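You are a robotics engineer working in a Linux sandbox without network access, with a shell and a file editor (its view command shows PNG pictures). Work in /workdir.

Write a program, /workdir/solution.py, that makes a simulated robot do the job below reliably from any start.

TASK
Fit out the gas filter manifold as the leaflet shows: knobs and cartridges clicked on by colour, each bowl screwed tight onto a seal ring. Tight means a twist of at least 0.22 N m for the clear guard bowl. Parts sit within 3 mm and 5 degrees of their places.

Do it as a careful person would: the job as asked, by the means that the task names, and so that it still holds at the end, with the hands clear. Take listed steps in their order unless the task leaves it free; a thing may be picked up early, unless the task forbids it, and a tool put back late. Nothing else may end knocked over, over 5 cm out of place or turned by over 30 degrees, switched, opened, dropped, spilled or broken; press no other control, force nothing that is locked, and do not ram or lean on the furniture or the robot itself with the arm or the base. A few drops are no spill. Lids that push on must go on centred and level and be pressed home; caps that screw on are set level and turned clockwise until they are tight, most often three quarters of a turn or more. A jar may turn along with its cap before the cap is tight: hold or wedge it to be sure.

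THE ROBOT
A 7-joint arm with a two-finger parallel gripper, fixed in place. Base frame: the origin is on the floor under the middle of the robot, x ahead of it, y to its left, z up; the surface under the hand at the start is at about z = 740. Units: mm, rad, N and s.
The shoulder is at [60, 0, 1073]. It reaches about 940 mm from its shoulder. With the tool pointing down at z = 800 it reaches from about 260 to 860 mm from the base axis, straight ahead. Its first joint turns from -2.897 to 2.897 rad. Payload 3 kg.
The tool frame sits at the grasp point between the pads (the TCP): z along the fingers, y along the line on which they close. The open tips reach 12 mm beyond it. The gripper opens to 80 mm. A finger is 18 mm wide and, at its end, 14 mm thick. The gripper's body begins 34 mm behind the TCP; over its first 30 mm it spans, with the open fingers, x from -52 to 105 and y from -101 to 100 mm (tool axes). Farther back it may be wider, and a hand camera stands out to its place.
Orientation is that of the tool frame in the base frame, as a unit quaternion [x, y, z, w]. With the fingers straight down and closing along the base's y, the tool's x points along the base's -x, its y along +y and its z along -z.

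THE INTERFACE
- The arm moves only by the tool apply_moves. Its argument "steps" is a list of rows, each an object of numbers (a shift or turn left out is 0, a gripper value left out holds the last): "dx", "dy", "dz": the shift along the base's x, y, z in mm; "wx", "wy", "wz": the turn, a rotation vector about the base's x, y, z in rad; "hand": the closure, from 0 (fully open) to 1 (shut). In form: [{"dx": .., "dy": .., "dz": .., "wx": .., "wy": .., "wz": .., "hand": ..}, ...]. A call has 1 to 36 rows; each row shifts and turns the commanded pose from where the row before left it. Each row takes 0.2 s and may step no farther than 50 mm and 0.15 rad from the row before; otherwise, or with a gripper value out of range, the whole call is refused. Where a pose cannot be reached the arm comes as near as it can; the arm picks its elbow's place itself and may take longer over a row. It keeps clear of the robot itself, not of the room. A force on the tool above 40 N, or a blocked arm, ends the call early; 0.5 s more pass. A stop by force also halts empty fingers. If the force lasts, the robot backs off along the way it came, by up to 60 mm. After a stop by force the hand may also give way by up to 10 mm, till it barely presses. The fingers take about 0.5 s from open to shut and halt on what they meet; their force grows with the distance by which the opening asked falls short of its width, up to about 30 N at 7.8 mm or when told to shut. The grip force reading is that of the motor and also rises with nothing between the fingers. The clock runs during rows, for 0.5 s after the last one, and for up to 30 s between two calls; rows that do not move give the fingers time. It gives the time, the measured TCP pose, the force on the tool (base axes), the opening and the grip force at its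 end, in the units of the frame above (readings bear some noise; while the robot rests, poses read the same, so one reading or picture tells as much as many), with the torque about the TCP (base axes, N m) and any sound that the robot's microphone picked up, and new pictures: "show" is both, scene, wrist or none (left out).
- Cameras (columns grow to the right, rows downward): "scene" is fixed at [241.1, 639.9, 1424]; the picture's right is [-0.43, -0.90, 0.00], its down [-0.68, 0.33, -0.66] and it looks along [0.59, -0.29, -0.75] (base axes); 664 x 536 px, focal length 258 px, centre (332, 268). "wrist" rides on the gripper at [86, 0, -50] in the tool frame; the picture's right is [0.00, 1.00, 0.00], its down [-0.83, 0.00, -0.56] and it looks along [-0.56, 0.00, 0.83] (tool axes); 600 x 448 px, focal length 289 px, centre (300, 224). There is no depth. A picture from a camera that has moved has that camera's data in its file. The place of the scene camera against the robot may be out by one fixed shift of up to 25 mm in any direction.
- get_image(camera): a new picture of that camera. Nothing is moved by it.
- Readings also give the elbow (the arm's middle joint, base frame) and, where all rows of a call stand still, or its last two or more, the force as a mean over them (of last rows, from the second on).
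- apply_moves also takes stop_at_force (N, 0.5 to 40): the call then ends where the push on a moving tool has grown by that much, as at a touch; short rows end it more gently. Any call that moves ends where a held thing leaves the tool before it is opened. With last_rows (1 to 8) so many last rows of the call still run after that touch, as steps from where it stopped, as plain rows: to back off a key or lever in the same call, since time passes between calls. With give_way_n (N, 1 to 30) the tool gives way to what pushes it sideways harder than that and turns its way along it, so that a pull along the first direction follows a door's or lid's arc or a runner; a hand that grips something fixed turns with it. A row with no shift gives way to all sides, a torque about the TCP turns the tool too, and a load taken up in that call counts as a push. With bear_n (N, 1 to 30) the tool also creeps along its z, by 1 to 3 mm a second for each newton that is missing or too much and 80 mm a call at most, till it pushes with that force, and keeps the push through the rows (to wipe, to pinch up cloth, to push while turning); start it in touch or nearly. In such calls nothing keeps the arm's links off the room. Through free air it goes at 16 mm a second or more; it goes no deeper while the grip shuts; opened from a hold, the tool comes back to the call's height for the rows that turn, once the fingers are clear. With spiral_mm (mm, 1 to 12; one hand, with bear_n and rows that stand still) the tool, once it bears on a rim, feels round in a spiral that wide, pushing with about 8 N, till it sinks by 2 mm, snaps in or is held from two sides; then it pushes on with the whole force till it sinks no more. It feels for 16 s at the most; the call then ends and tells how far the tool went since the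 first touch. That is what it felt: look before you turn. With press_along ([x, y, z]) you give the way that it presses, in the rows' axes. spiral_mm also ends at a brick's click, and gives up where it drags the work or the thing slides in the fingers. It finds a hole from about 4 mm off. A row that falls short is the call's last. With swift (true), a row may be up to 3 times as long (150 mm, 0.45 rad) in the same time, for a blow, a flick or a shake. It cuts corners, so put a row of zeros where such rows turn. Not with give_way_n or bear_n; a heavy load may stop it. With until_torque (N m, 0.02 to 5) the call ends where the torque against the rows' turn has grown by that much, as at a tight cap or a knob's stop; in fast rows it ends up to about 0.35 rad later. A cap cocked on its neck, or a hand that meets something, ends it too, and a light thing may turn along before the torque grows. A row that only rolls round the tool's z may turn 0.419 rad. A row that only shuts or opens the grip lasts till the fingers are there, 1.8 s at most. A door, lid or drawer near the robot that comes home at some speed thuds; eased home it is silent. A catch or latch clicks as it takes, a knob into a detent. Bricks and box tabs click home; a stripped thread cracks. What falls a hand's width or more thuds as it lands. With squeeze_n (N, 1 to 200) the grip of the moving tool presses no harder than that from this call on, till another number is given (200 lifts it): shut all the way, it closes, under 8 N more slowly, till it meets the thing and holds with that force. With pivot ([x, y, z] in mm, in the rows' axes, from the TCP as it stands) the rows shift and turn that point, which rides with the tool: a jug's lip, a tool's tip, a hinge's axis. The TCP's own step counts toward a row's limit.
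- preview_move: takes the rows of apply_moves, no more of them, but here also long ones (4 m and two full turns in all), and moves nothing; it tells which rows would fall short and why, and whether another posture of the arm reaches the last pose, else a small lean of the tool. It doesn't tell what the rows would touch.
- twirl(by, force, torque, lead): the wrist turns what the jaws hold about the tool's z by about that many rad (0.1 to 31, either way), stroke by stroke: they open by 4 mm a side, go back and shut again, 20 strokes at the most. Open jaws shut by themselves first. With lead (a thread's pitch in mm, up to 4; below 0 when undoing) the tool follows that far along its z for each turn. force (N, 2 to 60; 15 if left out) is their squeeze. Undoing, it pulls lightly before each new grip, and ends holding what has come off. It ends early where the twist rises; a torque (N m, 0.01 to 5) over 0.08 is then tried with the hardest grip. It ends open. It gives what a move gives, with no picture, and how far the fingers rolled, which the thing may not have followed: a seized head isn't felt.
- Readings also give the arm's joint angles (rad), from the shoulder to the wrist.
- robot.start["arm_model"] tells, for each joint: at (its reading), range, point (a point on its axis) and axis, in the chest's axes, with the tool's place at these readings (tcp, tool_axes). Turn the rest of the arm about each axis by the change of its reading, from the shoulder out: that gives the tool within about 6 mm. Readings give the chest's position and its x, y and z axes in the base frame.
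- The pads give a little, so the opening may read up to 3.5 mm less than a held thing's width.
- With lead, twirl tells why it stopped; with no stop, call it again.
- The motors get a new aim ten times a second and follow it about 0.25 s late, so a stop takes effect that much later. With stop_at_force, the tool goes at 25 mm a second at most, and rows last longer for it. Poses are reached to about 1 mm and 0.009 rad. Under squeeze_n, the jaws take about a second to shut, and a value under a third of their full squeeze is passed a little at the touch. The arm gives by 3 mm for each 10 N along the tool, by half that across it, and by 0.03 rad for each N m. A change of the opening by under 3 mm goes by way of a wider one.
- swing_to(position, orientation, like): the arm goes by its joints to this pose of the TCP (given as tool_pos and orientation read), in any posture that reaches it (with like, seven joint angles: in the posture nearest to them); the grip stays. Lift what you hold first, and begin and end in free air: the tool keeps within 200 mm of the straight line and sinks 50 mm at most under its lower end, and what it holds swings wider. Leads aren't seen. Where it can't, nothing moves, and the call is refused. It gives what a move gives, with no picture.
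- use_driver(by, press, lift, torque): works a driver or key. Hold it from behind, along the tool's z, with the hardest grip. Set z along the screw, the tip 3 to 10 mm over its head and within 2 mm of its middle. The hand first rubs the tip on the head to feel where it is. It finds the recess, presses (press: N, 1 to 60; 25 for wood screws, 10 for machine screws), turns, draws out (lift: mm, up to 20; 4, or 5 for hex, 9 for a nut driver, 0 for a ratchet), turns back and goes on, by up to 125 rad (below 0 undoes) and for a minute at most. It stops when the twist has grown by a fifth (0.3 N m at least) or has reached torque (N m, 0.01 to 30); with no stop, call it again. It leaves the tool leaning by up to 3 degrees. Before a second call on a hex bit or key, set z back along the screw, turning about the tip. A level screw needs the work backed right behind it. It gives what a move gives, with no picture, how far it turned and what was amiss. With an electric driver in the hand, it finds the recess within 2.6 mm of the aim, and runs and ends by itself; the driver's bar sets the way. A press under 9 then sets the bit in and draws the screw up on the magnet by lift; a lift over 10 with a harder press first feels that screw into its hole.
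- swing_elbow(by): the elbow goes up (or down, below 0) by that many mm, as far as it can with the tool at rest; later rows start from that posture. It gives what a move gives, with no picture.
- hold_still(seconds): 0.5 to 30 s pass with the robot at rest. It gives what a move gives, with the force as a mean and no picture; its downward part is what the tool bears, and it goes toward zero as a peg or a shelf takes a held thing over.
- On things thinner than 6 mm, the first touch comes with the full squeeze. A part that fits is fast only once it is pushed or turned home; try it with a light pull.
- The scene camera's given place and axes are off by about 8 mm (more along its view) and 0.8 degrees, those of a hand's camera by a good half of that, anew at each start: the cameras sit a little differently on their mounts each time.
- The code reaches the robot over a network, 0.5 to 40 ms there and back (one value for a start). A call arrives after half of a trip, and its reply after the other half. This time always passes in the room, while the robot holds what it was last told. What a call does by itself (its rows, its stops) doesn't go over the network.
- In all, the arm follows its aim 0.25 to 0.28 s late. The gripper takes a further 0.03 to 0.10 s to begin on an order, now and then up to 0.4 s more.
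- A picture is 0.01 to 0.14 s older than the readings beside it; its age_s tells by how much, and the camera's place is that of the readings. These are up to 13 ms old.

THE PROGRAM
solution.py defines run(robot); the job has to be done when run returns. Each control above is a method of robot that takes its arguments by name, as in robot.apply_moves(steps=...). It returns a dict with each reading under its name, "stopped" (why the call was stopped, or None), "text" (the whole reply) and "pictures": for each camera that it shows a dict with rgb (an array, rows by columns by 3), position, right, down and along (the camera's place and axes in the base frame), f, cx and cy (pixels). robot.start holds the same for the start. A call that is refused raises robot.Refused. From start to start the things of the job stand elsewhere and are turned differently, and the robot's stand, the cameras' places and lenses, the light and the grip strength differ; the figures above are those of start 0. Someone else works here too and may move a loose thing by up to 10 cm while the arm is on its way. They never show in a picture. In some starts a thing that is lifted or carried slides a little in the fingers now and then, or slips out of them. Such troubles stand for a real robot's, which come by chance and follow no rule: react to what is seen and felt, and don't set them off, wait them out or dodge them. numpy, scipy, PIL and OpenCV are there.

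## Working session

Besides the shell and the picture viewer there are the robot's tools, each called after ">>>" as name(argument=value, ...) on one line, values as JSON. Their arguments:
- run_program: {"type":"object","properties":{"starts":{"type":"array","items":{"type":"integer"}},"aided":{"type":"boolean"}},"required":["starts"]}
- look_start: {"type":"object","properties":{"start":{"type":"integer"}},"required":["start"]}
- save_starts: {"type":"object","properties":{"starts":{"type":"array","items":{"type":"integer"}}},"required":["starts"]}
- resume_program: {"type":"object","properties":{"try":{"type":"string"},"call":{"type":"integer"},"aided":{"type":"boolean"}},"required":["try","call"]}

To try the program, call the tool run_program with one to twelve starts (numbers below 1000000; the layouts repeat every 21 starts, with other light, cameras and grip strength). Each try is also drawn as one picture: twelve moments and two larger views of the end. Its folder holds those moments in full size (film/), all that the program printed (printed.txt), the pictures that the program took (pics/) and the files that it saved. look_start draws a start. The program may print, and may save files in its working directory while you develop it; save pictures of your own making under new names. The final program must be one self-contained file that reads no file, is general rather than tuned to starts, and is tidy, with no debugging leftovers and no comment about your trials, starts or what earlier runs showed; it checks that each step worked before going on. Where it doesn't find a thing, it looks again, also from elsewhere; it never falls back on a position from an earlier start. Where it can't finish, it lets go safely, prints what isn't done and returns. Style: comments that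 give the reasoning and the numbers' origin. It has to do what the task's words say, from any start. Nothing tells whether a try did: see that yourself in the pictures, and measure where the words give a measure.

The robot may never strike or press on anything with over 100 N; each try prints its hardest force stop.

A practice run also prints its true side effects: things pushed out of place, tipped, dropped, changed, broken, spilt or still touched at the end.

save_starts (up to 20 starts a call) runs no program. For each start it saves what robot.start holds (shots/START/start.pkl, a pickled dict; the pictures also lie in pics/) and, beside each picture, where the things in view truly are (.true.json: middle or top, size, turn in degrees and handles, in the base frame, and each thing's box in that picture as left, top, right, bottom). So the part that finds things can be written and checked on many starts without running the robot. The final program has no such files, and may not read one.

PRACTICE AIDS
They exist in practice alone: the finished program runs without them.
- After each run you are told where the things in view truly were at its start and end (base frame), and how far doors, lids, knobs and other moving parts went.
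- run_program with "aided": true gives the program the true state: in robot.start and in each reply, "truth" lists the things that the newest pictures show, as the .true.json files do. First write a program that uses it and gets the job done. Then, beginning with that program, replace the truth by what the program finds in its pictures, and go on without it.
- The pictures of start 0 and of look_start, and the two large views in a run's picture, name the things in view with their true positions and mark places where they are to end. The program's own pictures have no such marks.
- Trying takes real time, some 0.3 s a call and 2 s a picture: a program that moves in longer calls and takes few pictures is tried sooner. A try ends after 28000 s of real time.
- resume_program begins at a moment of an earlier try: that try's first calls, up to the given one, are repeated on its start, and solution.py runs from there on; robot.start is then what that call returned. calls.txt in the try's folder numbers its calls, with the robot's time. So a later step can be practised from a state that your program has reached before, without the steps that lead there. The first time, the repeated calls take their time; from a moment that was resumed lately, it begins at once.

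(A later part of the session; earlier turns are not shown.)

```bash
cd /workdir && cat src/6_scene.py dev_spy.py t_rep.py replay.py
```

```text
# ---------------------------------------------------------------------------
# What is where on the table
# ---------------------------------------------------------------------------

# The least likeness, from three sides or more, that tells a part from its look-alikes: an empty
# pedestal or a board's dark edge from a ring, a coloured disc from a knob. Long parts hide one another more.
PLAIN = {"knob": 0.65, "ring": 0.62, "cartridge": 0.5, "bowl": 0.5}


def distance_to(mask, plan):
    return cv2.distanceTransform(np.uint8(~mask), cv2.DIST_L2, 5) * plan.cell


class Scene:
    """The manifold, the boards and the parts, and a height map of all that the hand could hit."""

    def __init__(self, manifold_, random):
        self.manifold, self.random = manifold_, random
        self.plan = Plan(manifold_.p, 760, 2)
        self.boards, self.parts = [], []
        self.failures = []             # hand poses that did not work out
        self.table = self.bare = None  # the cells of the table top, and those with nothing on them
        self.heaps = TABLE + 130       # heights of other things; till they are mapped, a bowl may stand anywhere
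        self.into_heap = None          # how far each cell lies inside such a thing

    def others(self, part):
        return [other for other in self.parts if other is not part]

    def loose(self):
        return [part for part in self.parts if not part.seat]

    def free_seats(self, kind):
        """The places, by colour and in the manifold's frame, that still lack a part of this kind."""
        seats = {colour: (SEATS[kind][0], y, SEATS[kind][1]) for colour, y in STATIONS.items()}
        return {colour: seat for colour, seat in seats.items() if all(part.seat != seat for part in self.parts)}

    def move_fitted(self):
        """Fitted parts go along with the manifold."""
        for part in self.parts:
            if part.seat:
                part.p, part.R = self.manifold.at(*part.seat), self.manifold.R

    def in_the_way(self, part):
        """On the manifold, or lying so near its ports that the palm will not pass the fitted cartridges."""
        spine = part.p + np.outer([0, 0.5, 1], part.shape.length * part.axis)
        x, y, _ = ((spine - self.manifold.p) @ self.manifold.R).T
        over = (np.abs(x) < 58 + part.shape.radius) & (np.abs(y) < 135 + part.shape.radius)
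        return over.any() or (not part.standing and np.hypot(x[1] - PORT_ROW, max(abs(y[1]) - 88, 0)) < 150)

    def likeness(self, thing, views):
        return likeness(thing.shape, thing.p[None], thing.R[None], views, 2.5, self.others(thing))[0]

    def seems_reversed(self, part, views):
        """A knob or cartridge has much the same outline either way up; its white dot or label tells."""
        if not part.shape.colour:
            return False
        p, R = np.array([part.p, part.at(0, 0, part.shape.length)]), np.array([part.R, part.R @ DOWN])
        held, reversed_ = likeness(part.shape, p, R, views, 2.5, self.others(part))
        return reversed_ > held + 0.06

    def is_home(self, part, views):
        """Whether the pictures show a part at its seat, and not short of it."""
        others = [other for other in self.others(part) if not other.seat or norm((other.p - part.p)[:2]) > 5]
        if part.shape.kind != "ring":
            # An empty seat has a likeness of up to 0.23; a part, if it is allowed its slight lean, of 0.53 or more.
            R = turn(grid([0, -0.04, 0.04], [0, -0.04, 0.04], [0])) @ part.R
            low, home, high = (likeness(part.shape, np.tile(part.p + z * UP, (len(R), 1)), R, views, 2, others).max()
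                               for z in (-SHORT, 0, SHORT))
            return home > max(low, high, 0.42)
        # A ring's boss hides its far side. So its near side must be black, and no spot
        # over the boss's rim black from all sides, as it is where the ring has caught.
        sides = yawed(np.arange(24) * np.pi / 12)[:, 0]
        seat = part.p + 19.3 * sides + 2.5 * UP
        over = np.concatenate([part.p + radius * sides + z * UP for radius, z in grid([14, 16, 18], [13, 15])])
        near = []
        for view in views:
            hidden = np.any([other.hides(seat, view.eye) for other in others], 0)
            near += list(view.black(seat)[view.sees(seat) & ~hidden & (sides @ unit(view.eye - part.p) > 0.15)])
        caught = np.all([view.black(over) | ~view.sees(over) for view in views], 0)
        return len(near) > 8 and np.mean(near) > 0.75 and caught.sum() < 6

    def map_table(self, views):
        """Finds the boards, the table's extent, and whatever else stands on it."""
        plan = self.plan
        bare = np.sort([view.on_plane(view.bare * view.open, plan, TABLE) for view in views], 0)
        bare = ndimage.binary_opening(bare[-1] / 2 + bare[-2] / 2 > 110, plan.disc(4))
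        patches, _ = ndimage.label(bare)
        bare = patches == 1 + np.argmax(np.bincount(patches[bare] - 1))
        hull = cv2.convexHull(np.argwhere(bare)[:, ::-1].astype(np.int32))
        self.table = cv2.fillConvexPoly(np.zeros(bare.shape, np.uint8), hull, 1) > 0
        self.boards = self.find_boards(views, self.table & ~bare)
        known = self.ground() > TABLE
        # Anything wider than a part is a heap: the leaflet, a tub. A heap is taken as 85 mm
        # high at its edge (a tub's wall) and as steep as the leaflet, up to the leaflet's top.
        strange = self.table & ~bare & (distance_to(known, plan) > 6)
        heaps = distance_to(distance_to(~strange, plan) > 32, plan) < 34
        self.into_heap = distance_to(self.table & ~heaps, plan) * heaps
        self.heaps = TABLE + heaps * np.minimum(85 + 2 * self.into_heap, 275)
        self.bare = bare

    def find_boards(self, views, covered):
        """The two wide, dark patches; the one beyond the manifold's blue end carries the rings."""
        plan = self.plan
        dark, count = sum(view.on_plane(np.float32(np.dstack([
            (view.maps[SHADES.index("black")] > FULL * 1.2) & view.open, view.open])), plan, TABLE + 10)
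            for view in views).transpose(2, 0, 1)
        patch = cv2.blur(np.float32(covered & (dark > 0.5 * count)), (int(170 / plan.cell),) * 2)
        shape, boards = board(0, 0, 0), []
        while len(boards) < 2 and patch.max() > 0.4:
            cell = np.unravel_index(cv2.GaussianBlur(patch, (0, 0), 10).argmax(), patch.shape)
            patch[norm(np.indices(patch.shape).T - cell).T * plan.cell < 220] = 0
            seed = np.r_[plan.points(np.array(cell)), TABLE]
            near = sorted(views, key=lambda view: norm(view.eye - seed))[:5]
            R = np.tile(yawed(span(-1.5, 1.5, 0.06)) @ self.manifold.R, (12, 1, 1))
            p = seed + self.random.normal(size=(len(R), 3)) * [8, 8, 0]
            _, p, R = climb(lambda p, R, reach: likeness(shape, p, R, near, 2 * reach),
                            p, R, np.zeros(3), [8, 8, 0, 0, 0, 0.05], self.random)
            with_rings = (p - self.manifold.p) @ self.manifold.R[:, 1] > 0
            boards.append(Thing(board(-38, 20, 18) if with_rings else board(42, 3, 19), p, R))
            fit(boards[-1], near, leeway([5, 5, 0], [0, 0, 0.03]))
        return boards

    def taken(self, point):
        return any(part.covers(point, 5) for part in self.parts)

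    def fallen_on_seats(self, shape, views):
        """Yields parts that have dropped onto their own seats, where they blend in with what is under them."""
        for colour, seat in self.free_seats(shape.kind).items():
            for rise in (0,) if shape.kind == "ring" else (0, SHORT) if shape.colour == colour else ():
                part = Thing(shape, self.manifold.at(*seat) + rise * UP, self.manifold.R, None if rise else seat)
                part.standing, near = True, nearest_views(part.p, views)[:4]
                if len(near) > 2 and not self.taken(part.middle) and self.is_home(part, near):
                    yield part

    def find_parts(self, shape, count, views):
        """Adds up to so many parts of a shape, the plainest first."""
        for part in list(self.fallen_on_seats(shape, views))[:count]:
            self.parts.append(part)
            count -= 1
        plan = Plan(self.manifold.p, 700, 5)
        cells = self.plan.cells(plan.points(np.indices((plan.size,) * 2).transpose(1, 2, 0)))
        floor = np.where(self.table & (self.into_heap < 25), self.ground(), np.inf)[cells]
        size = {"ring": 39, "bowl": 30}.get(shape.kind, 20)
        heights = TABLE + np.arange(2, 140 if shape.length > 50 else 70, plan.cell)
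        found = []
        for seed in seeds(views, shape.colour or "black", plan, heights, size, floor, hollow=shape.kind == "ring"):
            plain = [part for value, part in found if value > 0.7]
            if len(plain) >= count or len(found) > count + 7:
                break
            if not self.taken(seed) and not any(part.covers(seed, 5) for part in plain):
                found.append(search_part(shape, seed, views, self.random))
        for value, part in sorted(found, key=lambda pair: -pair[0]):
            if count and value > 0.55 and not self.taken(part.middle):
                self.refine(part, views)
                seeing = nearest_views(part.middle, views)
                if len(seeing) > 2 and self.likeness(part, seeing) > PLAIN[shape.kind]:
                    self.parts.append(part)
                    count -= 1

    def refine(self, part, views):
        """Fits a loose part to the pictures that show it. One that stands takes the height of its support."""
        shape, others = part.shape, self.others(part)
        views = [view for view in views if view.sees(part.middle)] or views
        if part.standing:
            foot = part.p + (shape.radius - 3) * yawed(span(0, 6, 0.3))[:, 0]
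            support = np.sort(self.ground()[self.plan.cells(foot)])[-6]  # the highest level under a quarter of its rim
            if abs(part.p[2] - support) > 4:
                fit(part, views, leeway(3, 0), others)
            if abs(part.p[2] - support) <= 4:
                part.p[2] = support
            else:  # on the manifold it may hang on a stem, a nipple or a thread; elsewhere it leans on something
                part.standing = self.in_the_way(part)
        if part.standing:
            fit(part, views, leeway([3, 3, 0], 0), others)
        else:
            fit(part, views, leeway(3, min(0.2, 6 / shape.length)), others, UP * shape.length / 2)
            part.p[2] += max(TABLE - 1.5 - lowest(shape, part.p, part.axis), 0)  # a bowl's cap is 1.5 thinner

    def ground(self):
        return self.relief([self.manifold, *self.boards])

    def relief(self, things):
        """Height map of the things."""
        heights = np.full((self.plan.size,) * 2, TABLE, np.float32)
        for thing in things:
            for x, half_x, half_y, top in thing.shape.slabs:
                points = grid(x + span(-half_x, half_x, 1.3), span(-half_y, half_y, 1.3), [top])
                points = thing.p + points @ thing.R.T
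                np.maximum.at(heights, self.plan.cells(points), points[:, 2])
            for x, y, low, high, radius in thing.shape.drums:
                points = thing.p + ([x, y, 0] + drum_skin(low, high, radius, 1.3)) @ thing.R.T
                np.maximum.at(heights, self.plan.cells(points), points[:, 2])
        return heights




# ---- development logging ----
import pickle, traceback, time
LOG=[]; NOTES=[]; STATE={'truth':None,'t':0,'n':0}
def strip(r):
    r=dict(r); r['pictures']={k:{a:b for a,b in v.items() if a!='rgb'} for k,v in r.get('pictures',{}).items()}; return r
def say(*a):
    line=f"[{STATE['n']:4d} {STATE['t']:6.0f}] "+' '.join(str(np.round(x,1).tolist()) if isinstance(x,np.ndarray) else f'{x:.2f}' if isinstance(x,float) else str(x) for x in a)
    NOTES.append(line)
    if STATE.get('echo'): _print(line)
_print=print
def print(*a):
    say('PRINT',*a)
    if not STATE.get('echo') and str(a[0]).startswith(('Giving','Done')): _print(*a)
class Spy:
    def __init__(s,robot): s.r=robot; s.start=robot.start; s.Refused=robot.Refused; LOG.append(('start',{},strip(robot.start)))
    def __getattr__(s,name):
        def call(**k):
            try: r=getattr(s.r,name)(**k)
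            except s.r.Refused as e:
                LOG.append((name,k,str(e))); say('REFUSED',name,str(e)[:200]); raise
            LOG.append((name,k,strip(r))); STATE['n']=len(LOG)-1; STATE['t']=r.get('t',STATE['t']); STATE['w']=r.get('gripper_width',STATE.get('w'))
            if r.get('pictures') and 'truth' in r: STATE['truth']=r['truth']
            if r.get('heard'): say('heard',r['heard'])
            if r.get('stopped') and name!='preview_move': say('stop',name,r['stopped'][:70],np.array(r['contact_force']),'z',float(r['tool_pos'][2]))
            if name=='twirl': say('twirl',r.get('fingers rolled'),r.get('strokes'),np.array(r['tool_pos']),r['ft_torque'])
            if name=='swing_to': say('swing')
            if 'would fall short' in r: say('short',str(r['would fall short'])[:150])
            return r
        return call
def truth_of(q):
    c=[t for t in STATE['truth'] or [] if t['name'].endswith(q.shape.kind) and (q.shape.colour is None or t['name'].startswith(q.shape.colour))]
    if not c: return ['(no truth)'] if STATE['truth'] else []
    mid=q.middle if q.shape.kind!='manifold' else q.at(0,0,24)
    t=min(c,key=lambda t:norm(mid-t['centre']))
    return ['err',mid-t['centre'],'tilt',round(float(np.degrees(np.arccos(np.clip(q.axis[2],-1,1)))),1),'/',t['tilt']]
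def wrap(cls,name,before=None,after=None):
    f=getattr(cls,name)
    def g(s,*a,**k):
        if before: before(s,*a,**k)
        r=f(s,*a,**k)
        if after: after(s,r,*a,**k)
        return r
    setattr(cls,name,g)
def pol(j,p,R):
    o=j.arm.model.polar(p,R); return f"R{o[1]:.0f} out{-o[4]:.1f} sd{o[3]:.1f} roll{o[5]:.1f}"
def mf(j,p): return np.round((p-j.scene.manifold.p)@j.scene.manifold.R)
wrap(Job,'survey',after=lambda j,r:say('SURVEY',len(j.scene.parts),'mount',j.mount[:3],j.mount[3:]*1000,[f'{q}:{np.degrees(np.arccos(np.clip(q.axis[2],-1,1))):.0f}' for q in j.scene.parts if not q.standing]))
wrap(Job,'pick',before=lambda j,q,g,R:say('PICK',q,mf(j,q.middle),'slant',round(np.degrees(np.arctan2(-g.axis[0],-g.axis[2]))),g.p,pol(j,q.p-R@g.p,R)),
     after=lambda j,r,q,g,R:say(' gripped w',float(j.arm.width),'grip',j.grip.p))
wrap(Job,'hunt',before=lambda j,p:say('HUNT',mf(j,p),[str(Thing(s,0,0)) for s,c in j.missing()]),after=lambda j,r,p:say(' found',j.scene.parts[-1],mf(j,j.scene.parts[-1].middle),j.scene.parts[-1].standing,*truth_of(j.scene.parts[-1]),'missing',len(j.missing())))
wrap(Scene,'likeness',after=lambda s,r,q,v:say('  like',q,float(r),*truth_of(q)))
wrap(Planner,'choose_goal',after=lambda s,r,g,seat:say('GOAL',r[0],np.round((r[1].middle-s.scene.manifold.p)@s.scene.manifold.R),round(float(np.degrees(np.arccos(np.clip(r[1].axis[2],-1,1)))))))
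_hold=search_hold
def search_hold(g,arm,v):
    m0,a0=g.middle,g.axis; r=_hold(g,arm,v); q=Thing(g.shape,arm.p+arm.R@g.p,arm.R@g.R)
    say('  held',q,'w',float(STATE['w']),'slide',float((arm.R@(g.middle-m0))[2]),*(['ASKEW',arm.R@(g.middle-m0),round(float(np.degrees(angle_between(a0,g.axis))))] if r else []),*truth_of(q)); return r
wrap(Job,'measure_manifold',before=lambda j,v:STATE.update(m=j.scene.manifold.p.copy(),shares=[]),after=lambda j,r,v:say('  manifold moved',j.scene.manifold.p-STATE['m'],'share',np.round(np.array(STATE['shares'])*100),*truth_of(j.scene.manifold)[:2]))
wrap(Job,'seat_part',before=lambda j,s:say('  insert miss',j.arm.p+j.arm.R@j.grip.p-s.p-(SEATS[s.shape.kind][2]+5)*UP),after=lambda j,r,s:say('SEATED',Thing(s.shape,0,0)))
wrap(Job,'press',after=lambda j,r,s,*a:say('  above',float(j.above(s)),'tips',float(j.arm.tips-s.p[2])))
wrap(Job,'feel',before=lambda j:say('FEEL'))
_fit=fit
def fit(*a,**k):
    z=a[0].p[2]; r=_fit(*a,**k)
    if len(r): STATE.setdefault('shares',[]).append(r[-1]); STATE['last']=('share',float(r[-1]),'dz',float(a[0].p[2]-z))
    if k.get('mount') is not None: say('calibration shares',np.round(r*100))
    return r
_like=likeness
def likeness(shape,p,R,views,reach,others=()):
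    r=_like(shape,p,R,views,reach,others)
    if len(p)==2: say('  flip',shape.kind,len(views),'home',float(r[0]),'short',float(r[1:].max()),*truth_of(Thing(shape,p[0],R[0])))
    if len(p)==9 and reach==2: STATE.setdefault('hs',[]).append(round(float(r.max()),2))
    return r
wrap(Scene,'is_home',before=lambda s,q,v:STATE.update(hs=[]),after=lambda s,r,q,v:(r or q in s.parts) and say('INSPECT',q.shape.kind,len(v),r,STATE['hs'],*truth_of(q)))
_run=run
def run(robot):
    t0=time.time()
    try: _run(Spy(robot))
    except Exception:
        say(traceback.format_exc()); _print(traceback.format_exc().strip().splitlines()[-1][:150])
    say('END real',time.time()-t0)
    if not STATE.get('echo'):
        pickle.dump(LOG,open('log.pkl','wb')); open('notes.txt','w').write('\n'.join(NOTES)+'\n')
# dev: replays runs with the current src; prints the notes near the end
import sys
from replay import *
for a in sys.argv[1:]:
    d,n,k=(a.split(':')+['8'])[:3]
    ns=replay('runs/'+d,int(n),own=False,echo=False); print('==',d); print('\n'.join(l[:200] for l in ns['NOTES'][-int(k):]),flush=True)
# dev: replay(rundir, upto) re-runs the program on the logged replies; returns its namespace (ns['JOB'] is the Job)
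import pickle,glob,os,sys,numpy as np
from PIL import Image
class Stop(BaseException): pass
def load_log(d):
    L=pickle.load(open(d+'/log.pkl','rb')); fs=iter(sorted(glob.glob(d+'/pics/*_wrist.png'),key=lambda f:int(os.path.basename(f).split('_')[0])))
    for n,k,r in L:
        if isinstance(r,dict) and 'wrist' in r['pictures']: r['pictures']['wrist']['file']=next(fs)
    return L
def rich(r):
    r=dict(r)
    if 'wrist' in r['pictures']:
        p=dict(r['pictures']['wrist']); p['rgb']=np.array(Image.open(p['file']).convert('RGB')); r['pictures']={'wrist':p}
    return r
class Fake:
    class Refused(Exception): pass
    def __init__(s,L,upto): s.L,s.i,s.upto=L,0,upto; s.start=rich(L[0][2])
    def __getattr__(s,name):
        def call(**k):
            s.i+=1
            if s.i>s.upto or s.i>=len(s.L): raise Stop
            n,_,r=s.L[s.i]
            if n!=name: print('DIVERGED at',s.i,n,name); raise Stop
            if isinstance(r,str): raise s.Refused(r)
            return rich(r)
        return call
def replay(d,upto,own=True,echo=True,patch=''):
    src=open(d+'/solution.py').read() if own else ''.join(open(f).read() for f in sorted(glob.glob('/workdir/src/[0-9]*.py'))+['/workdir/dev_spy.py'])
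    open('/workdir/_replay.py','w').write(src)
    ns={}; exec(compile(src,'/workdir/_replay.py','exec'),ns); exec(patch,ns); ns['STATE']['echo']=True
    if not echo: ns['_print']=lambda *a:None
    ns['wrap'](ns['Job'],'run',before=lambda j:ns.update(JOB=j))
    try: ns['run'](Fake(load_log(d),upto))
    except Stop: pass
    return ns
```

```bash
cd /workdir && grep -n "ASKEW" runs/02[6-9]*/notes.txt | cut -c1-200 | head -60; echo; tail -30 runs/029_start158/notes.txt | cut -c1-220; cat t_158.py
```

```text
runs/026_start139/notes.txt:133:[ 285    524]   held ring w 40.50 slide 1.16 ASKEW [-2.3, 2.3, 1.2] 23
runs/026_start143/notes.txt:120:[ 258    440]   held ring w 40.70 slide 1.08 ASKEW [0.7, 2.5, 1.1] 17
runs/026_start148/notes.txt:286:[ 604   1234]   held bowl w 39.40 slide -13.72 ASKEW [12.0, 11.7, -13.7] 16
runs/027_start138/notes.txt:74:[ 175    314]   held green cartridge w 25.20 slide 2.04 ASKEW [0.7, 2.5, 2.0] 6 err [1.0, 1.9, -0.4] tilt 99.20 / 98
runs/027_start145/notes.txt:53:[ 139    255]   held bowl w 40.40 slide 0.06 ASKEW [-2.2, 8.2, 0.1] 2 err [5.8, 5.1, 1.8] tilt 77.00 / 74
runs/027_start145/notes.txt:100:[ 234    442]   held blue cartridge w 24.60 slide 0.30 ASKEW [-0.0, -0.0, 0.3] 5 err [-1.4, -1.8, 1.2] tilt 94.60 / 94
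runs/027_start147/notes.txt:29:[  76    122]   held bowl w 43.80 slide 2.37 ASKEW [-4.5, -4.5, 2.4] 2 err [-4.2, -4.9, 3.5] tilt 102.80 / 105
runs/027_start147/notes.txt:41:[ 105    174]   held bowl w 38.90 slide 2.02 ASKEW [1.9, -3.4, 2.0] 7 err [-0.4, 2.3, 2.6] tilt 97.10 / 90
runs/027_start147/notes.txt:58:[ 141    248]   held bowl w 38.90 slide -3.87 ASKEW [-0.4, -0.1, -3.9] 7 err [0.2, -0.4, -0.3] tilt 81.80 / 82
runs/029_start133/notes.txt:66:[ 149    267]   held orange knob w 23.70 slide 4.05 ASKEW [-3.6, -1.0, 4.0] 23
runs/029_start133/notes.txt:83:[ 189    331]   held orange knob w 23.80 slide 2.37 ASKEW [-6.4, -1.7, 2.4] 23
runs/029_start133/notes.txt:98:[ 227    391]   held orange knob w 24.10 slide 4.20 ASKEW [-3.0, -0.8, 4.2] 27
runs/029_start133/notes.txt:113:[ 266    452]   held orange knob w 23.90 slide 4.12 ASKEW [-3.3, -0.9, 4.1] 23
runs/029_start133/notes.txt:130:[ 305    514]   held orange knob w 24.00 slide 2.41 ASKEW [-6.2, -1.7, 2.4] 23
runs/029_start133/notes.txt:159:[ 378    625]   held orange knob w 23.70 slide 4.19 ASKEW [-3.2, -0.8, 4.2] 30
runs/029_start133/notes.txt:162:[ 381    631]   held orange knob w 23.70 slide -1.89 ASKEW [2.1, 1.2, -1.9] 7
runs/029_start133/notes.txt:177:[ 420    691]   held orange knob w 23.40 slide 4.04 ASKEW [-5.5, -1.5, 4.0] 17
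runs/029_start133/notes.txt:192:[ 459    754]   held orange knob w 23.60 slide 2.58 ASKEW [0.6, 0.1, 2.6] 17
runs/029_start153/notes.txt:80:[ 181    374]   held orange knob w 23.30 slide -0.69 ASKEW [-0.8, 1.3, -0.7] 10

[1151   1218] short row 3, 4, 5, 6, 7, 8, 9, 10, 11, 12, 13, 14, 15, 16, 17, 18, 19 (row 3: joint 7 at its end (1 is at the shoulder); short by 1.0 mm and 0.07 rad; anoth
[1152   1218] short row 7, 8, 9, 10, 11, 12, 13, 14, 15, 16, 17, 18, 19, 20, 21, 22, 23 (row 7: joint 2, 7 at its end (1 is at the shoulder); short by 0.0 mm and 0.122 ra
[1153   1218] short row 3, 4, 5, 6, 7, 8, 9, 10, 11, 12, 13, 14, 15, 16, 17, 18, 19 (row 3: joint 7 at its end (1 is at the shoulder); short by 1.0 mm and 0.07 rad; anoth
[1154   1218] short row 7, 8, 9, 10, 11, 12, 13, 14, 15, 16, 17, 18, 19, 20, 21, 22, 23 (row 7: joint 2, 7 at its end (1 is at the shoulder); short by 0.0 mm and 0.122 ra
[1154   1218] PRINT One view is left out: the arm finds no way there.
[1154   1218] PRINT Trying again: the manifold cannot be seen from all sides.
[1155   1218] short row 2, 3, 4, 5, 6, 7, 8, 9, 10, 11, 12, 13, 14 (row 2: joint 7 at its end (1 is at the shoulder); short by 1.0 mm and 0.087 rad; another posture of th
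[1156   1218] short row 4, 5, 6, 7, 8, 9, 10, 11, 12, 13, 14, 15, 16 (row 4: joint 2, 7 at its end (1 is at the shoulder); short by 4.0 mm and 0.175 rad; another posture 
[1157   1218] short row 2, 3, 4, 5, 6, 7, 8, 9, 10, 11, 12, 13, 14 (row 2: joint 7 at its end (1 is at the shoulder); short by 1.0 mm and 0.087 rad; another posture of th
[1158   1218] short row 4, 5, 6, 7, 8, 9, 10, 11, 12, 13, 14, 15, 16 (row 4: joint 2, 7 at its end (1 is at the shoulder); short by 4.0 mm and 0.175 rad; another posture 
[1158   1218] PRINT One view is left out: the arm finds no way there.
[1159   1218] short row 3, 4, 5, 6, 7, 8, 9, 10, 11, 12, 13, 14, 15, 16, 17, 18, 19, 20, 21, 22, 23, 24, 25, 26, 27, 28, 29 (row 3: joint 7 at its end (1 is at the should
[1160   1218] short row 7, 8, 9, 10, 11, 12, 13, 14, 15, 16, 17, 18, 19, 20, 21, 22, 23, 24, 25, 26, 27, 28, 29, 30, 31, 32 (row 7: joint 2, 7 at its end (1 is at the sho
[1161   1218] short row 3, 4, 5, 6, 7, 8, 9, 10, 11, 12, 13, 14, 15, 16, 17, 18, 19, 20, 21, 22, 23, 24, 25, 26, 27, 28, 29 (row 3: joint 7 at its end (1 is at the should
[1162   1218] short row 7, 8, 9, 10, 11, 12, 13, 14, 15, 16, 17, 18, 19, 20, 21, 22, 23, 24, 25, 26, 27, 28, 29, 30, 31, 32 (row 7: joint 2, 7 at its end (1 is at the sho
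[1162   1218] PRINT One view is left out: the arm finds no way there.
[1163   1218] short row 3, 4, 5, 6, 7, 8, 9, 10, 11, 12, 13, 14, 15, 16, 17, 18, 19, 20, 21, 22, 23, 24, 25, 26, 27, 28, 29, 30 (row 3: joint 7 at its end (1 is at the sh
[1164   1218] short row 7, 8, 9, 10, 11, 12, 13, 14, 15, 16, 17, 18, 19, 20, 21, 22, 23, 24, 25, 26, 27, 28, 29, 30, 31, 32, 33, 34, 35 (row 7: joint 2, 7 at its end (1 i
[1165   1218] short row 3, 4, 5, 6, 7, 8, 9, 10, 11, 12, 13, 14, 15, 16, 17, 18, 19, 20, 21, 22, 23, 24, 25, 26, 27, 28, 29, 30 (row 3: joint 7 at its end (1 is at the sh
[1166   1218] short row 7, 8, 9, 10, 11, 12, 13, 14, 15, 16, 17, 18, 19, 20, 21, 22, 23, 24, 25, 26, 27, 28, 29, 30, 31, 32, 33, 34, 35 (row 7: joint 2, 7 at its end (1 i
[1166   1218] PRINT One view is left out: the arm finds no way there.
[1167   1218] short row 3, 4, 5, 6, 7, 8, 9, 10, 11, 12, 13, 14, 15, 16, 17, 18, 19 (row 3: joint 7 at its end (1 is at the shoulder); short by 1.0 mm and 0.07 rad; anoth
[1168   1218] short row 7, 8, 9, 10, 11, 12, 13, 14, 15, 16, 17, 18, 19, 20, 21, 22, 23 (row 7: joint 2, 7 at its end (1 is at the shoulder); short by 0.0 mm and 0.122 ra
[1169   1218] short row 3, 4, 5, 6, 7, 8, 9, 10, 11, 12, 13, 14, 15, 16, 17, 18, 19 (row 3: joint 7 at its end (1 is at the shoulder); short by 1.0 mm and 0.07 rad; anoth
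[1170   1218] short row 7, 8, 9, 10, 11, 12, 13, 14, 15, 16, 17, 18, 19, 20, 21, 22, 23 (row 7: joint 2, 7 at its end (1 is at the shoulder); short by 0.0 mm and 0.122 ra
[1170   1218] PRINT One view is left out: the arm finds no way there.
[1170   1218] PRINT Trying again: the manifold cannot be seen from all sides.
[1170   1218] PRINT Giving up: the tries at the bowls are used up.
[1170   1218] PRINT Not done: the bowl at the blue station.
[1171   1356] END real 2482.47
from lib import *
from replay import load_log, rich
L=load_log('runs/029_start158'); K=Kinematics(L[0][2]); print(K.low,K.high)
for n in range(536,548):
    name,k,r=L[n]
    if 'joint angles' in r:
        p=np.array(r['tool_pos']); R=Rotation.from_quat(r['orientation']).as_matrix()
        print(n,name,np.array(r['joint angles']),K.polar(p,R), K.solve(p[None],R[None])[0][0])
    else: print(n,name,r.get('text','')[:100],str(r.get('would fall short'))[-260:])
# joint 7 after every twirl in all logs
import glob
J=[]
for d in sorted(glob.glob('runs/02[2369]_*')):
    try: M=pickle.load(open(d+'/log.pkl','rb'))
    except FileNotFoundError: continue
    J+=[r['joint angles'][6] for n,k,r in M if n=='twirl' and isinstance(r,dict) and r['stopped']]
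print(len(J),np.percentile(J,[0,2,10,50,90,98,100]))
L=load_log('runs/029_start133')
ims=[rich(L[n][2])['pictures']['wrist']['rgb'][::-1,::-1][:300,150:450] for n in (149,152,187,189,227,266)]
cv2.imwrite('/tmp/l.png',cv2.resize(np.concatenate([np.concatenate(ims[i:i+3],1) for i in (0,3)])[...,::-1],None,fx=1.4,fy=1.4,interpolation=cv2.INTER_CUBIC))
```

```bash
cd /workdir && sed -n 1,90p runs/029_start133/notes.txt | cut -c1-200
```

```text
[  17     20] calibration shares [99.0, 97.0, 95.0, 98.0, 97.0]
[  42     49]   like green cartridge 0.73
[  42     49]   like orange cartridge 0.74
[  42     49]   like blue cartridge 0.70
[  42     49]   like green knob 0.84
[  42     49]   like orange knob 0.96
[  42     49]   like blue knob 0.98
[  42     49]   like ring 0.91
[  42     49]   like ring 0.87
[  42     49]   like ring 0.89
[  42     49]   like bowl 0.80
[  42     49]   like bowl 0.80
[  42     49]   like bowl 0.80
[  42     49] SURVEY 12 mount [0.7, -4.7, 14.9] [4.9, 2.3, -6.9] ['orange knob:34']
[  42     49] PICK blue knob [-163.0, -301.0, 8.0] slant -15 [-3.1, 0.0, 18.1] R398 out-0.3 sd0.0 roll-0.0
[  46     79] swing
[  49     82]   like blue knob 1.00
[  49     82]   flip knob 1 home 1.00 short 0.79
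[  51     88]   like blue knob 0.97
[  58     97]  gripped w 23.80 grip [-3.0, 0.0, 17.4]
[  58     97] GOAL seat [-36.0, 88.0, 40.0] 0
[  61    106]   held blue knob w 23.80 slide 0.00
[  61    106]   manifold moved [-0.2, -0.4, 0.0] share [95.0, 95.0]
[  64    110]   held blue knob w 23.80 slide 0.00
[  64    110]   manifold moved [0.1, -0.1, 0.0] share [78.0, 78.0]
[  70    116]   insert miss [0.6, -0.1, -0.2]
[  71    121] heard snap
[  71    121] stop apply_moves stopped in row 22: the force on the tool changed by as much as was ask [-0.6, 1.4, 0.2] z 789.70
[  71    121]   above 0.10 tips 3.30
[  73    124] SEATED blue knob
[  73    124] PICK green knob [-147.0, -412.0, 8.0] slant 0 [0.0, 0.0, 21.0] R449 out0.0 sd0.0 roll0.2
[  78    132]   like green knob 0.94
[  78    132]   flip knob 1 home 0.94 short 0.74
[  81    138]   like green knob 1.00
[  85    145]  gripped w 23.50 grip [-0.1, 0.0, 21.5]
[  85    145] GOAL seat [-36.0, -88.0, 40.0] 0
[  89    155]   held green knob w 23.50 slide 0.00
[  89    155]   manifold moved [0.5, 0.7, 0.0] share [83.0, 84.0]
[  92    159]   held green knob w 23.50 slide 0.00
[  92    159]   manifold moved [0.0, -0.1, 0.0] share [73.0, 74.0]
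[  98    165]   insert miss [0.4, -0.7, 0.1]
[  99    170] heard snap
[  99    170] stop apply_moves stopped in row 22: the force on the tool changed by as much as was ask [-0.3, 0.3, -0.7] z 793.40
[  99    170]   above -0.10 tips 8.99
[ 101    173] SEATED green knob
[ 101    173] HUNT [-134.0, -235.0, 15.0] ['orange knob']
[ 111    185]   like green cartridge 0.77
[ 111    185]   like blue cartridge 0.81
[ 111    185]   like orange knob 1.00
[ 111    185]  found orange knob [-134.0, -235.0, 14.0] False missing 0
[ 111    185] PICK orange knob [-134.0, -235.0, 14.0] slant -45 [-8.5, 0.0, 17.5] R416 out-0.2 sd-0.0 roll0.1
[ 115    205]   like orange knob 1.00
[ 115    205]   flip knob 1 home 1.00 short 0.79
[ 117    210]   like orange knob 0.77
[ 123    219]  gripped w 23.50 grip [-8.3, 0.0, 16.9]
[ 123    219] GOAL stand [-152.0, 92.0, 8.0] 0
[ 127    229]   held orange knob w 23.50 slide 0.00
[ 130    232]   held orange knob w 23.50 slide 0.00
[ 131    235] stop apply_moves stopped in row 12: the force on the tool changed by as much as was ask [0.0, -0.7, 0.8] z 757.80
[ 133    238] PICK orange knob [-153.0, 90.0, 8.0] slant 0 [0.0, 0.0, 15.0] R498 out0.0 sd0.0 roll-0.1
[ 138    246]   like orange knob 1.00
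[ 138    246]   flip knob 1 home 1.00 short 0.79
[ 140    252]   like orange knob 1.00
[ 146    261]  gripped w 23.70 grip [0.1, -0.0, 14.1]
[ 146    261] GOAL seat [-36.0, 0.0, 40.0] 0
[ 149    267]   held orange knob w 23.70 slide 4.05 ASKEW [-3.6, -1.0, 4.0] 23
[ 149    267] PRINT Trying again: the orange knob has gone askew in the fingers.
[ 149    267] GOAL stand [-152.0, 92.0, 12.0] 17
[ 152    274]   held orange knob w 23.70 slide 0.00
[ 154    277]   held orange knob w 23.70 slide 0.00
[ 155    280] stop apply_moves stopped in row 11: the force on the tool changed by as much as was ask [-0.3, -1.0, 0.2] z 755.10
[ 170    299]   manifold moved [-0.4, -0.1, 0.0] share [92.0, 92.0]
[ 170    299] INSPECT knob 4 True [0.44, 0.67, 0.35]
[ 170    299] INSPECT knob 4 True [0.39, 0.66, 0.37]
[ 170    299] PICK orange knob [-152.0, 93.0, 8.0] slant 0 [0.0, 0.0, 15.0] R500 out0.0 sd0.0 roll-0.1
[ 174    305]   like orange knob 1.00
[ 174    305]   flip knob 1 home 1.00 short 0.79
[ 177    312]   like orange knob 1.00
[ 184    322]  gripped w 23.80 grip [0.2, 0.0, 14.4]
[ 184    322] GOAL seat [-36.0, -0.0, 40.0] 0
[ 187    328]   held orange knob w 23.80 slide 2.50
[ 187    328]   manifold moved [0.2, -0.3, 0.0] share [88.0, 88.0]
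[ 189    331]   held orange knob w 23.80 slide 2.37 ASKEW [-6.4, -1.7, 2.4] 23
[ 189    331] PRINT Trying again: the orange knob has gone askew in the fingers.
[ 189    331] GOAL stand [-152.0, 93.0, 12.0] 17
[ 193    338]   held orange knob w 23.80 slide 0.00
[ 196    342]   held orange knob w 23.80 slide 0.00
[ 197    344] stop apply_moves stopped in row 9: the force on the tool changed by as much as was aske [-0.5, -1.4, -0.3] z 755.50
[ 212    363]   manifold moved [-0.1, 0.2, 0.0] share [96.0, 96.0]
[ 212    363] INSPECT knob 4 True [0.41, 0.67, 0.37]
```

```bash
cd /workdir; python3 t_158.py 2>&1 | cut -c1-260; echo; grep -c "no way there" runs/02[2-9]*/notes.txt | grep -v ":0"; echo; cat runs/02[2-9]*/notes.txt | grep PRINT | sed 's/.*PRINT //' | sed -E 's/(green|orange|blue) //' | sort | uniq -c | sort -rn | head -40; cat runs/024*/printed.txt | sort | uniq -c | sort -rn | head -20
```

```text
[-2.86 -1.73 -2.86  0.1  -2.86 -0.58 -3.65] [2.86 1.73 2.86 3.04 2.86 3.12 2.08]
536 apply_moves [ 0.3   0.36 -0.02  2.05  0.01  0.73 -0.26] [  0.27 594.99 901.    -0.     0.     0.25] [ 0.27  0.36 -0.    2.05 -0.01  0.73 -0.25]
537 apply_moves [ 0.3   0.36 -0.02  2.05  0.01  0.73 -0.26] [  0.27 595.09 901.1   -0.     0.     0.25] [ 0.27  0.36 -0.    2.05 -0.01  0.73 -0.25]
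538 apply_moves [ 0.3   0.38 -0.02  2.05  0.01  0.72 -0.26] [  0.27 595.09 894.8   -0.     0.     0.25] [ 0.27  0.38 -0.    2.05 -0.01  0.72 -0.25]
539 apply_moves [ 0.3   0.38 -0.02  2.05  0.01  0.72 -0.26] [  0.27 595.74 893.1   -0.     0.     0.25] [ 0.27  0.38 -0.    2.05 -0.01  0.71 -0.25]
540 apply_moves [ 0.29  0.4  -0.02  2.04  0.01  0.7  -0.26] [  0.27 596.62 885.7   -0.     0.     0.25] [ 0.27  0.4  -0.    2.04 -0.    0.7  -0.25]
541 apply_moves [ 0.29  0.4  -0.02  2.04  0.01  0.7  -0.26] [  0.27 596.62 885.7   -0.     0.     0.25] [ 0.27  0.4  -0.    2.04 -0.    0.7  -0.25]
542 apply_moves [ 0.29  0.39 -0.02  2.04  0.01  0.71 -0.26] [  0.27 596.25 887.4   -0.     0.     0.25] [ 0.27  0.39 -0.    2.04 -0.    0.71 -0.25]
543 apply_moves [ 0.29  0.39 -0.02  2.04  0.01  0.7  -0.26] [  0.27 595.86 886.    -0.     0.     0.25] [ 0.27  0.39 -0.    2.05 -0.    0.7  -0.25]
544 twirl [ 0.82  0.48 -0.57  2.02  0.38  0.76  2.07] [  0.27 596.8  882.6    0.01   0.02  -2.33] [ 0.56  0.43 -0.3   2.03  0.19  0.73  1.96]
545 twirl [ 1.42  1.14 -1.36  1.96  1.23  1.23  1.94] [  0.27 595.86 880.8    0.    -0.     3.64] [ 0.18  0.4   0.1   2.05 -0.06  0.69 -3.53]
546 apply_moves [ 1.46  1.09 -1.45  1.95  1.16  1.3   1.96] [  0.27 594.59 930.4    0.    -0.     3.64] [ 0.19  0.31  0.09  2.04 -0.03  0.79 -3.53]
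547 preview_move would fall short: row 3, 4, 5, 6, 7, 8, 9, 10, 11, 12, 13, 14, 15, 16, 17, 18, 19, 20, 21, 22, 23, 2 row 3, 4, 5, 6, 7, 8, 9, 10, 11, 12, 13, 14, 15, 16, 17, 18, 19, 20, 21, 22, 23, 24, 25 (row 3: joint 7 at its end (1 is at the shoulder); sho
136 [-1.3  -1.17 -0.98 -0.69 -0.46  0.65  2.09]

runs/029_start158/notes.txt:156

    156 One view is left out: the arm finds no way there.
     42 Done: all knobs, rings, cartridges and bowls are fitted.
     22 Trying again: the hand touched something on its way down.
     20 Trying again: the manifold cannot be seen from all sides.
     20 Trying again: a knob is not to be found.
     19 Trying again: there is no place to put the ring.
     19 Not done: the bowl at the station.
     15 Not done: the cartridge at the station.
     14 Not done: the ring at the station.
     10 Trying again: the knob has gone askew in the fingers.
      9 Trying again: the ring is not in the fingers.
      8 Not done: the knob at the station.
      6 Trying again: the knob was not where it had been.
      4 Trying again: the ring does not sit right.
      4 Trying again: the knob is the other way round.
      4 Trying again: the knob is not in the fingers.
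      4 Trying again: the knob did not go onto its seat.
      4 Trying again: the cartridge is not in the fingers.
      4 Trying again: the arm was stopped on its way (stopped in row 9: the held thing left the tool; the commanded pose is now the measured one).
      3 Trying again: the ring has gone askew in the fingers.
      3 Trying again: the bowl is not in the fingers.
      3 Trying again: the bowl has gone askew in the fingers.
      3 Giving up: the tries at the bowls are used up.
      2 Trying again: the manifold was not where it had been.
      2 Trying again: the arm was stopped on its way (stopped in row 16: the held thing left the tool; the commanded pose is now the measured one).
      2 Trying again: the arm was stopped on its way (stopped in row 14: the held thing left the tool; the commanded pose is now the measured one).
      2 Giving up: the tries at the knobs are used up.
      1 Trying again: the ring was not where it had been.
      1 Trying again: the ring did not go onto its seat.
      1 Trying again: the knob does not sit right.
      1 Trying again: the cartridge has gone askew in the fingers.
      1 Trying again: the bowl did not go onto its seat.
      1 Trying again: the bowl did not come tight on its ring.
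      1 Trying again: the arm was stopped on its way (stopped in row 7: the held thing left the tool; the commanded pose is now the measured one).
      1 Trying again: the arm was stopped on its way (stopped in row 4: the held thing left the tool; the commanded pose is now the measured one).
      1 Trying again: the arm was stopped on its way (stopped in row 24: the held thing left the tool; the commanded pose is now the measured one).
      1 Trying again: the arm was stopped on its way (stopped in row 22: the held thing left the tool; the commanded pose is now the measured one).
      1 Trying again: the arm was stopped on its way (stopped in row 18: the held thing left the tool; the commanded pose is now the measured one).
      1 Trying again: the arm was stopped on its way (stopped in row 17: the held thing left the tool; the commanded pose is now the measured one).
      1 Trying again: the arm was stopped on its way (stopped in row 13: the held thing left the tool; the commanded pose is now the measured one).
     20 Trying again: no bowl can be gripped.
     11 Done: all knobs, rings, cartridges and bowls are fitted.
      3 Trying again: the green cartridge is not in the fingers.
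      2 Trying again: the arm was stopped on its way (stopped in row 15: the held thing left the tool; the commanded pose is now the measured one).
      1 Trying again: the orange knob is the other way round.
      1 Trying again: the orange knob is not in the fingers.
      1 Trying again: the orange knob has gone askew in the fingers.
      1 Trying again: the green knob is not in the fingers.
      1 Trying again: the green cartridge has gone askew in the fingers.
      1 Trying again: the bowl was not where it had been.
      1 Trying again: the bowl is not in the fingers.
      1 Trying again: the blue knob was not where it had been.
      1 Trying again: the blue knob is not in the fingers.
      1 Trying again: the blue knob has gone askew in the fingers.
      1 Trying again: the arm was stopped on its way (stopped in row 8: the held thing left the tool; the commanded pose is now the measured one).
      1 Trying again: the arm was stopped on its way (stopped in row 3: the held thing left the tool; the commanded pose is now the measured one).
      1 Trying again: the arm was stopped on its way (stopped in row 21: the held thing left the tool; the commanded pose is now the measured one).
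      1 Trying again: the arm was stopped on its way (stopped in row 18: the held thing left the tool; the commanded pose is now the measured one).
      1 Not done: the bowl at the blue station.
      1 Giving up: the tries at the bowls are used up.
```

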